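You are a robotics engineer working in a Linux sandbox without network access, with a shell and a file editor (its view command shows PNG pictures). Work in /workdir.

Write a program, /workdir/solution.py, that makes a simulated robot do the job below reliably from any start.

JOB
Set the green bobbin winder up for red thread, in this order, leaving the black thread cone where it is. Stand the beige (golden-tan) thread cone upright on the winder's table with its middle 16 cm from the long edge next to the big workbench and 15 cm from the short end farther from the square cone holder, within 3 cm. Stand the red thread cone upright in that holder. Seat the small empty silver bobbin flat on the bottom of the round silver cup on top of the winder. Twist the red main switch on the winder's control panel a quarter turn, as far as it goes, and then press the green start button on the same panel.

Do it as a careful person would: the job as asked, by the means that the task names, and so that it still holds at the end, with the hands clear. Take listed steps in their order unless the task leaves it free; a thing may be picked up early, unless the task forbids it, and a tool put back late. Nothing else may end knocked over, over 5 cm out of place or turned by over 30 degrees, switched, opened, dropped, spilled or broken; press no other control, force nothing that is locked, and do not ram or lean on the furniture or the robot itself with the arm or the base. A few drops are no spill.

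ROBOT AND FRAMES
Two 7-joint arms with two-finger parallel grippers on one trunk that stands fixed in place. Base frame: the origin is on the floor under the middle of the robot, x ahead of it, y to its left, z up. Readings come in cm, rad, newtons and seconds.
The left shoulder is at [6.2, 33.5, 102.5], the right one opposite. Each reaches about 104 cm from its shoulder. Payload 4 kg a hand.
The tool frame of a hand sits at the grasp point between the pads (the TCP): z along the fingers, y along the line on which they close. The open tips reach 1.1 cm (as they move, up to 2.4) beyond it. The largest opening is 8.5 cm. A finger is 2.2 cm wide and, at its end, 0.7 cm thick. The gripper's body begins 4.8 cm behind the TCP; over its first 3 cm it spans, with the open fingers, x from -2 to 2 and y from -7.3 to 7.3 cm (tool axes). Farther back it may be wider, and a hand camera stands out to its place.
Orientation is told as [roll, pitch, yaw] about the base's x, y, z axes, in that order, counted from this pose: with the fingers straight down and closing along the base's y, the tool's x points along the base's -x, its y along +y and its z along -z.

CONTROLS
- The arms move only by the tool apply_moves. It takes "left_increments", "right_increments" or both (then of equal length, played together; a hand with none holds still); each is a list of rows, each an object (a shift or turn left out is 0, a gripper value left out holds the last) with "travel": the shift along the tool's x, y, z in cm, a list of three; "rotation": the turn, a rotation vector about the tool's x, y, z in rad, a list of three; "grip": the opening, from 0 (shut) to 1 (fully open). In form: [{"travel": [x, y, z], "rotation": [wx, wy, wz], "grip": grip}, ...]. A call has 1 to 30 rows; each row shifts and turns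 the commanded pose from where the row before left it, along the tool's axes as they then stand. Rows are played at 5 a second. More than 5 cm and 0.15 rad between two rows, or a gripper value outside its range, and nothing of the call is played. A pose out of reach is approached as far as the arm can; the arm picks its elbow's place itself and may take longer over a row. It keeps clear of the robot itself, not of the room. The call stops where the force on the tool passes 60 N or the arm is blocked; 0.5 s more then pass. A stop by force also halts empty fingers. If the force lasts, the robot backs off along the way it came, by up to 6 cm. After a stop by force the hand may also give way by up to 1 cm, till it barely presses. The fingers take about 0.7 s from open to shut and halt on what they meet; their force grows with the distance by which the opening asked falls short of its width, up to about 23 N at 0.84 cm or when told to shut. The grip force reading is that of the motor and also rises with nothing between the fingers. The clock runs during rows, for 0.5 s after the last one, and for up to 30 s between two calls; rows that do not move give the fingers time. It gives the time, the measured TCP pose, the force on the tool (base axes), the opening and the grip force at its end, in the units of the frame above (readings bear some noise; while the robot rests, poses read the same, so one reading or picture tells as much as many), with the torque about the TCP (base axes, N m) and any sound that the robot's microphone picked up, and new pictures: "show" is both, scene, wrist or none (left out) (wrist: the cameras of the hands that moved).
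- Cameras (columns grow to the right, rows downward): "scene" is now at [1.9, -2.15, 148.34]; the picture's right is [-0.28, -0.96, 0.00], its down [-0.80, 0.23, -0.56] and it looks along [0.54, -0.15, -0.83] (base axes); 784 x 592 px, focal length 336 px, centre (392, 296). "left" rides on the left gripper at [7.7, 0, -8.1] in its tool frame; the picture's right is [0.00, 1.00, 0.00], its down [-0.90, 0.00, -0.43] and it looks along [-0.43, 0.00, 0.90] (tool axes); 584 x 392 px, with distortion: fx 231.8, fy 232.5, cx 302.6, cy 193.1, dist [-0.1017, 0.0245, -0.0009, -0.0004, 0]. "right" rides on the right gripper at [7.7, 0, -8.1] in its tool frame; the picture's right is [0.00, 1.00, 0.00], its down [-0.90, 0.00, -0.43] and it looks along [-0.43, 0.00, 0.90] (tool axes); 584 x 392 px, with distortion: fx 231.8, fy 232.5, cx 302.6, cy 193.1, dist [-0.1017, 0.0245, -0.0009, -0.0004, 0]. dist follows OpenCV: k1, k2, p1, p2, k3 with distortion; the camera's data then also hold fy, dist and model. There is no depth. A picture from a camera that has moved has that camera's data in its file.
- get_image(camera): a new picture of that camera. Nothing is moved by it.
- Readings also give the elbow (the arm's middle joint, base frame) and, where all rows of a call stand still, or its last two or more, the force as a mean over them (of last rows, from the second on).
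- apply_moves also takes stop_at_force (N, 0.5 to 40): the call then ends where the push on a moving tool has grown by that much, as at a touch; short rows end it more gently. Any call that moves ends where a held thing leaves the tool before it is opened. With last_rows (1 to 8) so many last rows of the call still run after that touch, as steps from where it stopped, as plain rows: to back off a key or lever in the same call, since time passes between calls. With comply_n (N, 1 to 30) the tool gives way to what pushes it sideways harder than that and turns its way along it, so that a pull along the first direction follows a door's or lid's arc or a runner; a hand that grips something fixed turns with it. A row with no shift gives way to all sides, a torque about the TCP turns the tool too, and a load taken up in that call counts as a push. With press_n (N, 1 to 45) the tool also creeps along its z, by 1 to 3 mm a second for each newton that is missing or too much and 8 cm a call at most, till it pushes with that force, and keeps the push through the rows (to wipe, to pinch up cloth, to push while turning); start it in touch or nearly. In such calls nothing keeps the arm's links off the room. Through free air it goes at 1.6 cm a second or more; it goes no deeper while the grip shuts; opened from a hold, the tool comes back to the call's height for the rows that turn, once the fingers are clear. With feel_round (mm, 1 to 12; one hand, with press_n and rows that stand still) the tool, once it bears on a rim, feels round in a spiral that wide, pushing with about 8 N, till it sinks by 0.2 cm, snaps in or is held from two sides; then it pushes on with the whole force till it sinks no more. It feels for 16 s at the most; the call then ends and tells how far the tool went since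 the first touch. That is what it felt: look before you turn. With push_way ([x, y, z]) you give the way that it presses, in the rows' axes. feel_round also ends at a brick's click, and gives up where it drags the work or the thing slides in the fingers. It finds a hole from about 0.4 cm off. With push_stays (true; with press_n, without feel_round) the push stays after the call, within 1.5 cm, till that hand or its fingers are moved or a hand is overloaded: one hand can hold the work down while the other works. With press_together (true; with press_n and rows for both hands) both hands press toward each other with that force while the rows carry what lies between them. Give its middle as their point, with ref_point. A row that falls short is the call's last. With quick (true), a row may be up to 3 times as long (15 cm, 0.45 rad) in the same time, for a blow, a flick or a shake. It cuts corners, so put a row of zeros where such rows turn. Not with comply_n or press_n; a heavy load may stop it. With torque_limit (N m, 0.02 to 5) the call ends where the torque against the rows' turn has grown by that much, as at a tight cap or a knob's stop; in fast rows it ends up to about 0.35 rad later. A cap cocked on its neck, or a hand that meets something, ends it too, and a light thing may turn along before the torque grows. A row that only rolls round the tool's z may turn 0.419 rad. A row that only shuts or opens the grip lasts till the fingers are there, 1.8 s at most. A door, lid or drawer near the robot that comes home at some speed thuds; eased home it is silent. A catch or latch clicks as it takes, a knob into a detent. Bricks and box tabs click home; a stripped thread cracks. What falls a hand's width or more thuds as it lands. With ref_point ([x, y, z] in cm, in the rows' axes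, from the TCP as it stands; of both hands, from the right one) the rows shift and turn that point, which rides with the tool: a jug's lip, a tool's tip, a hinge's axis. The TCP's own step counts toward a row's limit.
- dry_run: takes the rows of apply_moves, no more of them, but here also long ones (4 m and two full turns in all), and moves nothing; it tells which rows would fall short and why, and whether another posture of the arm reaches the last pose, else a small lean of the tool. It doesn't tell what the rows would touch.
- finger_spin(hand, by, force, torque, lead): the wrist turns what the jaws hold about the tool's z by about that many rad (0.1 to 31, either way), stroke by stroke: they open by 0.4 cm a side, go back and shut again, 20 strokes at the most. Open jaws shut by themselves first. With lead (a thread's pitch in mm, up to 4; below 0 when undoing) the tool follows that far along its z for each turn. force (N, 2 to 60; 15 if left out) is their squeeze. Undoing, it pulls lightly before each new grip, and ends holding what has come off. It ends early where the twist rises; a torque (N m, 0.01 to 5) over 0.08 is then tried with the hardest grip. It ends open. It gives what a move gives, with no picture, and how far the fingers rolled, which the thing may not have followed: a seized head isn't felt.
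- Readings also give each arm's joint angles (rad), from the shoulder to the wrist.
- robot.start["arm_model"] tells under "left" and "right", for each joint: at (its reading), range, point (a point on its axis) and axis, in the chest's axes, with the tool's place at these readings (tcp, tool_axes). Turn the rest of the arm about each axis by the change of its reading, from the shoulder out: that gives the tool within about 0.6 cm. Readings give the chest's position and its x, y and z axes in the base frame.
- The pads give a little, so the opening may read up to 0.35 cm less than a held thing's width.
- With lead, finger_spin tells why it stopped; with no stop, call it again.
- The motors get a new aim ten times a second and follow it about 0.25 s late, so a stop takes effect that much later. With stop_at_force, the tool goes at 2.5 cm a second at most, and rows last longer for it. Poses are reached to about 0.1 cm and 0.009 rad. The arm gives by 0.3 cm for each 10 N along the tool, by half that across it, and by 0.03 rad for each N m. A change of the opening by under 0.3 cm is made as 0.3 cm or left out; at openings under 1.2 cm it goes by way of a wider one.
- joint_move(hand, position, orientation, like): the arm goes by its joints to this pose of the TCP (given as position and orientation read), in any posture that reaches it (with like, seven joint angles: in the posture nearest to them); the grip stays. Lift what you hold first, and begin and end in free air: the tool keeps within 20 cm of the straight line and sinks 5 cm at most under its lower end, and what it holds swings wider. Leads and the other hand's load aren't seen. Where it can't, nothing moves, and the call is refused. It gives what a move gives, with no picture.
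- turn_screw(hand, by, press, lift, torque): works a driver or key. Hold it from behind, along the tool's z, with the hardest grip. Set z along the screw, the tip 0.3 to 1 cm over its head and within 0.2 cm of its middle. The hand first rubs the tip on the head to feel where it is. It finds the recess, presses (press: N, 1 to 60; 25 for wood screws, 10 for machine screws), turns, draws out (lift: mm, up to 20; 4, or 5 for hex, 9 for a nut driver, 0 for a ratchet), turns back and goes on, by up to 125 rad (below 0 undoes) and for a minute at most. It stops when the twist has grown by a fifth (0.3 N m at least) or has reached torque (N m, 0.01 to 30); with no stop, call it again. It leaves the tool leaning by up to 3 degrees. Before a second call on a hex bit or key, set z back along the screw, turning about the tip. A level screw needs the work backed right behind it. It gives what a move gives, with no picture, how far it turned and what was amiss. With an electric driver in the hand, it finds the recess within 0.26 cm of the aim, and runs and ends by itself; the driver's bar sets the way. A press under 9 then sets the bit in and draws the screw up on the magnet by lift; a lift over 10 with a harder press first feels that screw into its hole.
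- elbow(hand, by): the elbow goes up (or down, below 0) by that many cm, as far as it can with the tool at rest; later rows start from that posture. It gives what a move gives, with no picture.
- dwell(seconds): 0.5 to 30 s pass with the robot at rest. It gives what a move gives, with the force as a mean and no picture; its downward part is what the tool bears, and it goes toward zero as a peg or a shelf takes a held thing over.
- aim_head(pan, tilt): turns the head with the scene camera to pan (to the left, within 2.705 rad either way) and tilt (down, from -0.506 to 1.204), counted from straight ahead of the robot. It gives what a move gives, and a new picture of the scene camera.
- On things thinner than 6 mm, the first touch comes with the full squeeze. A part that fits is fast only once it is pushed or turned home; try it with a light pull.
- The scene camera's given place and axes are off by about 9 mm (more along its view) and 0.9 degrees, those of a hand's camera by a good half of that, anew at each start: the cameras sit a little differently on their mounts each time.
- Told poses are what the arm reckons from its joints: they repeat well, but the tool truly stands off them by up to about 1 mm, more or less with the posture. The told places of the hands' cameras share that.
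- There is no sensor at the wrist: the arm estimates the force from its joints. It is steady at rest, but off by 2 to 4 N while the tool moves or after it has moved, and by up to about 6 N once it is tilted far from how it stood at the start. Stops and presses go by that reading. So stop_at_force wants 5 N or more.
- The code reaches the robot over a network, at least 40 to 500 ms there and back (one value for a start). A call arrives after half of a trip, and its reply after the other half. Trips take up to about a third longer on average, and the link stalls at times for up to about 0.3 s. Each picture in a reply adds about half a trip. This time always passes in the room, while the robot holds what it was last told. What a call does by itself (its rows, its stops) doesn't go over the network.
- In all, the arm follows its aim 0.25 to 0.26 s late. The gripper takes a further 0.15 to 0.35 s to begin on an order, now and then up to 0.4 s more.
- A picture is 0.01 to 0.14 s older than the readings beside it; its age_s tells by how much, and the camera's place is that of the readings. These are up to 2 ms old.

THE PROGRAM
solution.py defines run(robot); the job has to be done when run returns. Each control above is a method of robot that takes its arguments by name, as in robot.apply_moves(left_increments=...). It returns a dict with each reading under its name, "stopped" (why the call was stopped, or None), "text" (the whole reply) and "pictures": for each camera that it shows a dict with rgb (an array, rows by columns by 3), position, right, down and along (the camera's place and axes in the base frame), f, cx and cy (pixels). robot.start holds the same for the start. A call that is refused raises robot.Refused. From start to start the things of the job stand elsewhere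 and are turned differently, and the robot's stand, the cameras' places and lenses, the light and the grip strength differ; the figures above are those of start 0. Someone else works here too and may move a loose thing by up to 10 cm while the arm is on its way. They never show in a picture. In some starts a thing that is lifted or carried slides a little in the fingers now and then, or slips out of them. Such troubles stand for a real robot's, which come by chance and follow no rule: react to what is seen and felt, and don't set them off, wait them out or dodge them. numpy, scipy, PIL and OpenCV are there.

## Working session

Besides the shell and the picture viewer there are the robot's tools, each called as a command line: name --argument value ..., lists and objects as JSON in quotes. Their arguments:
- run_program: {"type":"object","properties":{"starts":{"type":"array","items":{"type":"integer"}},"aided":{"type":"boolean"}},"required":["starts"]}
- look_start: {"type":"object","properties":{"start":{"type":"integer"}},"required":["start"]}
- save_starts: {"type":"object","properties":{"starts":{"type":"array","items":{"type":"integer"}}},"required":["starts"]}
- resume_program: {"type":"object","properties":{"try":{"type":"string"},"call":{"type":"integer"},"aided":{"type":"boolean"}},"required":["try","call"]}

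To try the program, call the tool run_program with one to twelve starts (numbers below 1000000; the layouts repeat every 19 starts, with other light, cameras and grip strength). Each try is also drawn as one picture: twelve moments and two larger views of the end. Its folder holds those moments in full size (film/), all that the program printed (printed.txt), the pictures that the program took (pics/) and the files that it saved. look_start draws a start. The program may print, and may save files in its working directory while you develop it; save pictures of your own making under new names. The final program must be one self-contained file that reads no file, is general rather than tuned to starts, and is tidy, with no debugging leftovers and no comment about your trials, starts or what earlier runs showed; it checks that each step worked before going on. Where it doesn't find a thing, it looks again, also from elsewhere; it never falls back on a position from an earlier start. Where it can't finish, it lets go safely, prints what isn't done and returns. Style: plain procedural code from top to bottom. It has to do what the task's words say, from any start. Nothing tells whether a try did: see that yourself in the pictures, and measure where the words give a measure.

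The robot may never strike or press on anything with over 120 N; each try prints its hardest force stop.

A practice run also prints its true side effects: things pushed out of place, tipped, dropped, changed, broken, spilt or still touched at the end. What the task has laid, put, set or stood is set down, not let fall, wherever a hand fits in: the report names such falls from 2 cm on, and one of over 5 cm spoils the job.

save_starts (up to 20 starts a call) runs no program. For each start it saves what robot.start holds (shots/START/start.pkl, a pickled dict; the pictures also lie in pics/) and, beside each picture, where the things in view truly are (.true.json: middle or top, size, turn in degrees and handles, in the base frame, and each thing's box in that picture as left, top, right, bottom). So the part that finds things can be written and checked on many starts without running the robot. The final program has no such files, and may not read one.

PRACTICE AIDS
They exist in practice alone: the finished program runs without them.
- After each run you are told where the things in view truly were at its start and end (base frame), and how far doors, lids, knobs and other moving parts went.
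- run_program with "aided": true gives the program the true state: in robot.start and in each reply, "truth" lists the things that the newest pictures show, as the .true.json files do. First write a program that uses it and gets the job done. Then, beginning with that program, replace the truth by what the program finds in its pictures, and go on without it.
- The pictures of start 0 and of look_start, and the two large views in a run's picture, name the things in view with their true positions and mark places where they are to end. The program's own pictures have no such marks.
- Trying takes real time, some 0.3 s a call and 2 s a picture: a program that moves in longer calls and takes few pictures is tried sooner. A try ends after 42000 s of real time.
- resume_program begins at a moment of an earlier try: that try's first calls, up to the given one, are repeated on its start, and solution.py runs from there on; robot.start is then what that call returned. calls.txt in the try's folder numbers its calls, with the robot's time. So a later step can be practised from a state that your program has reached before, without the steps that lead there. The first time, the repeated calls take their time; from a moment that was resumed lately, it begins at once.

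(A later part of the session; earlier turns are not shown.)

View /workdir/v/a.png

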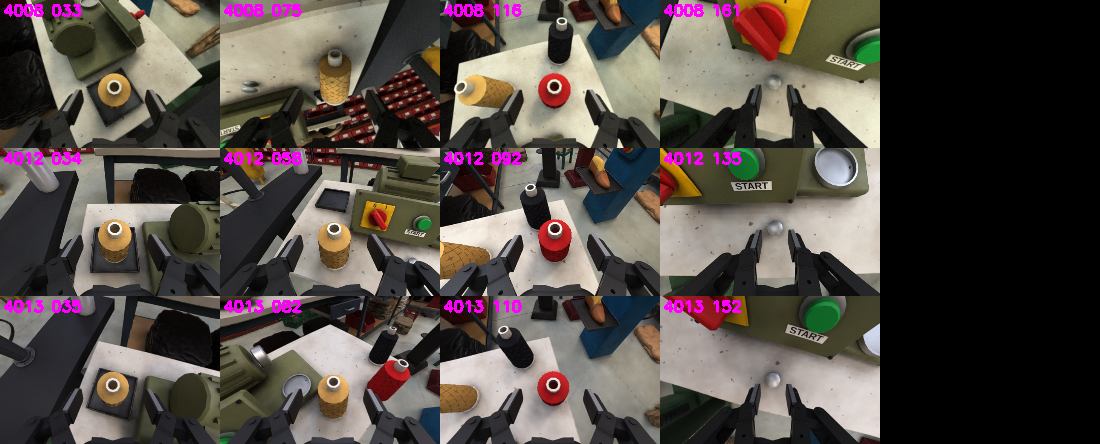

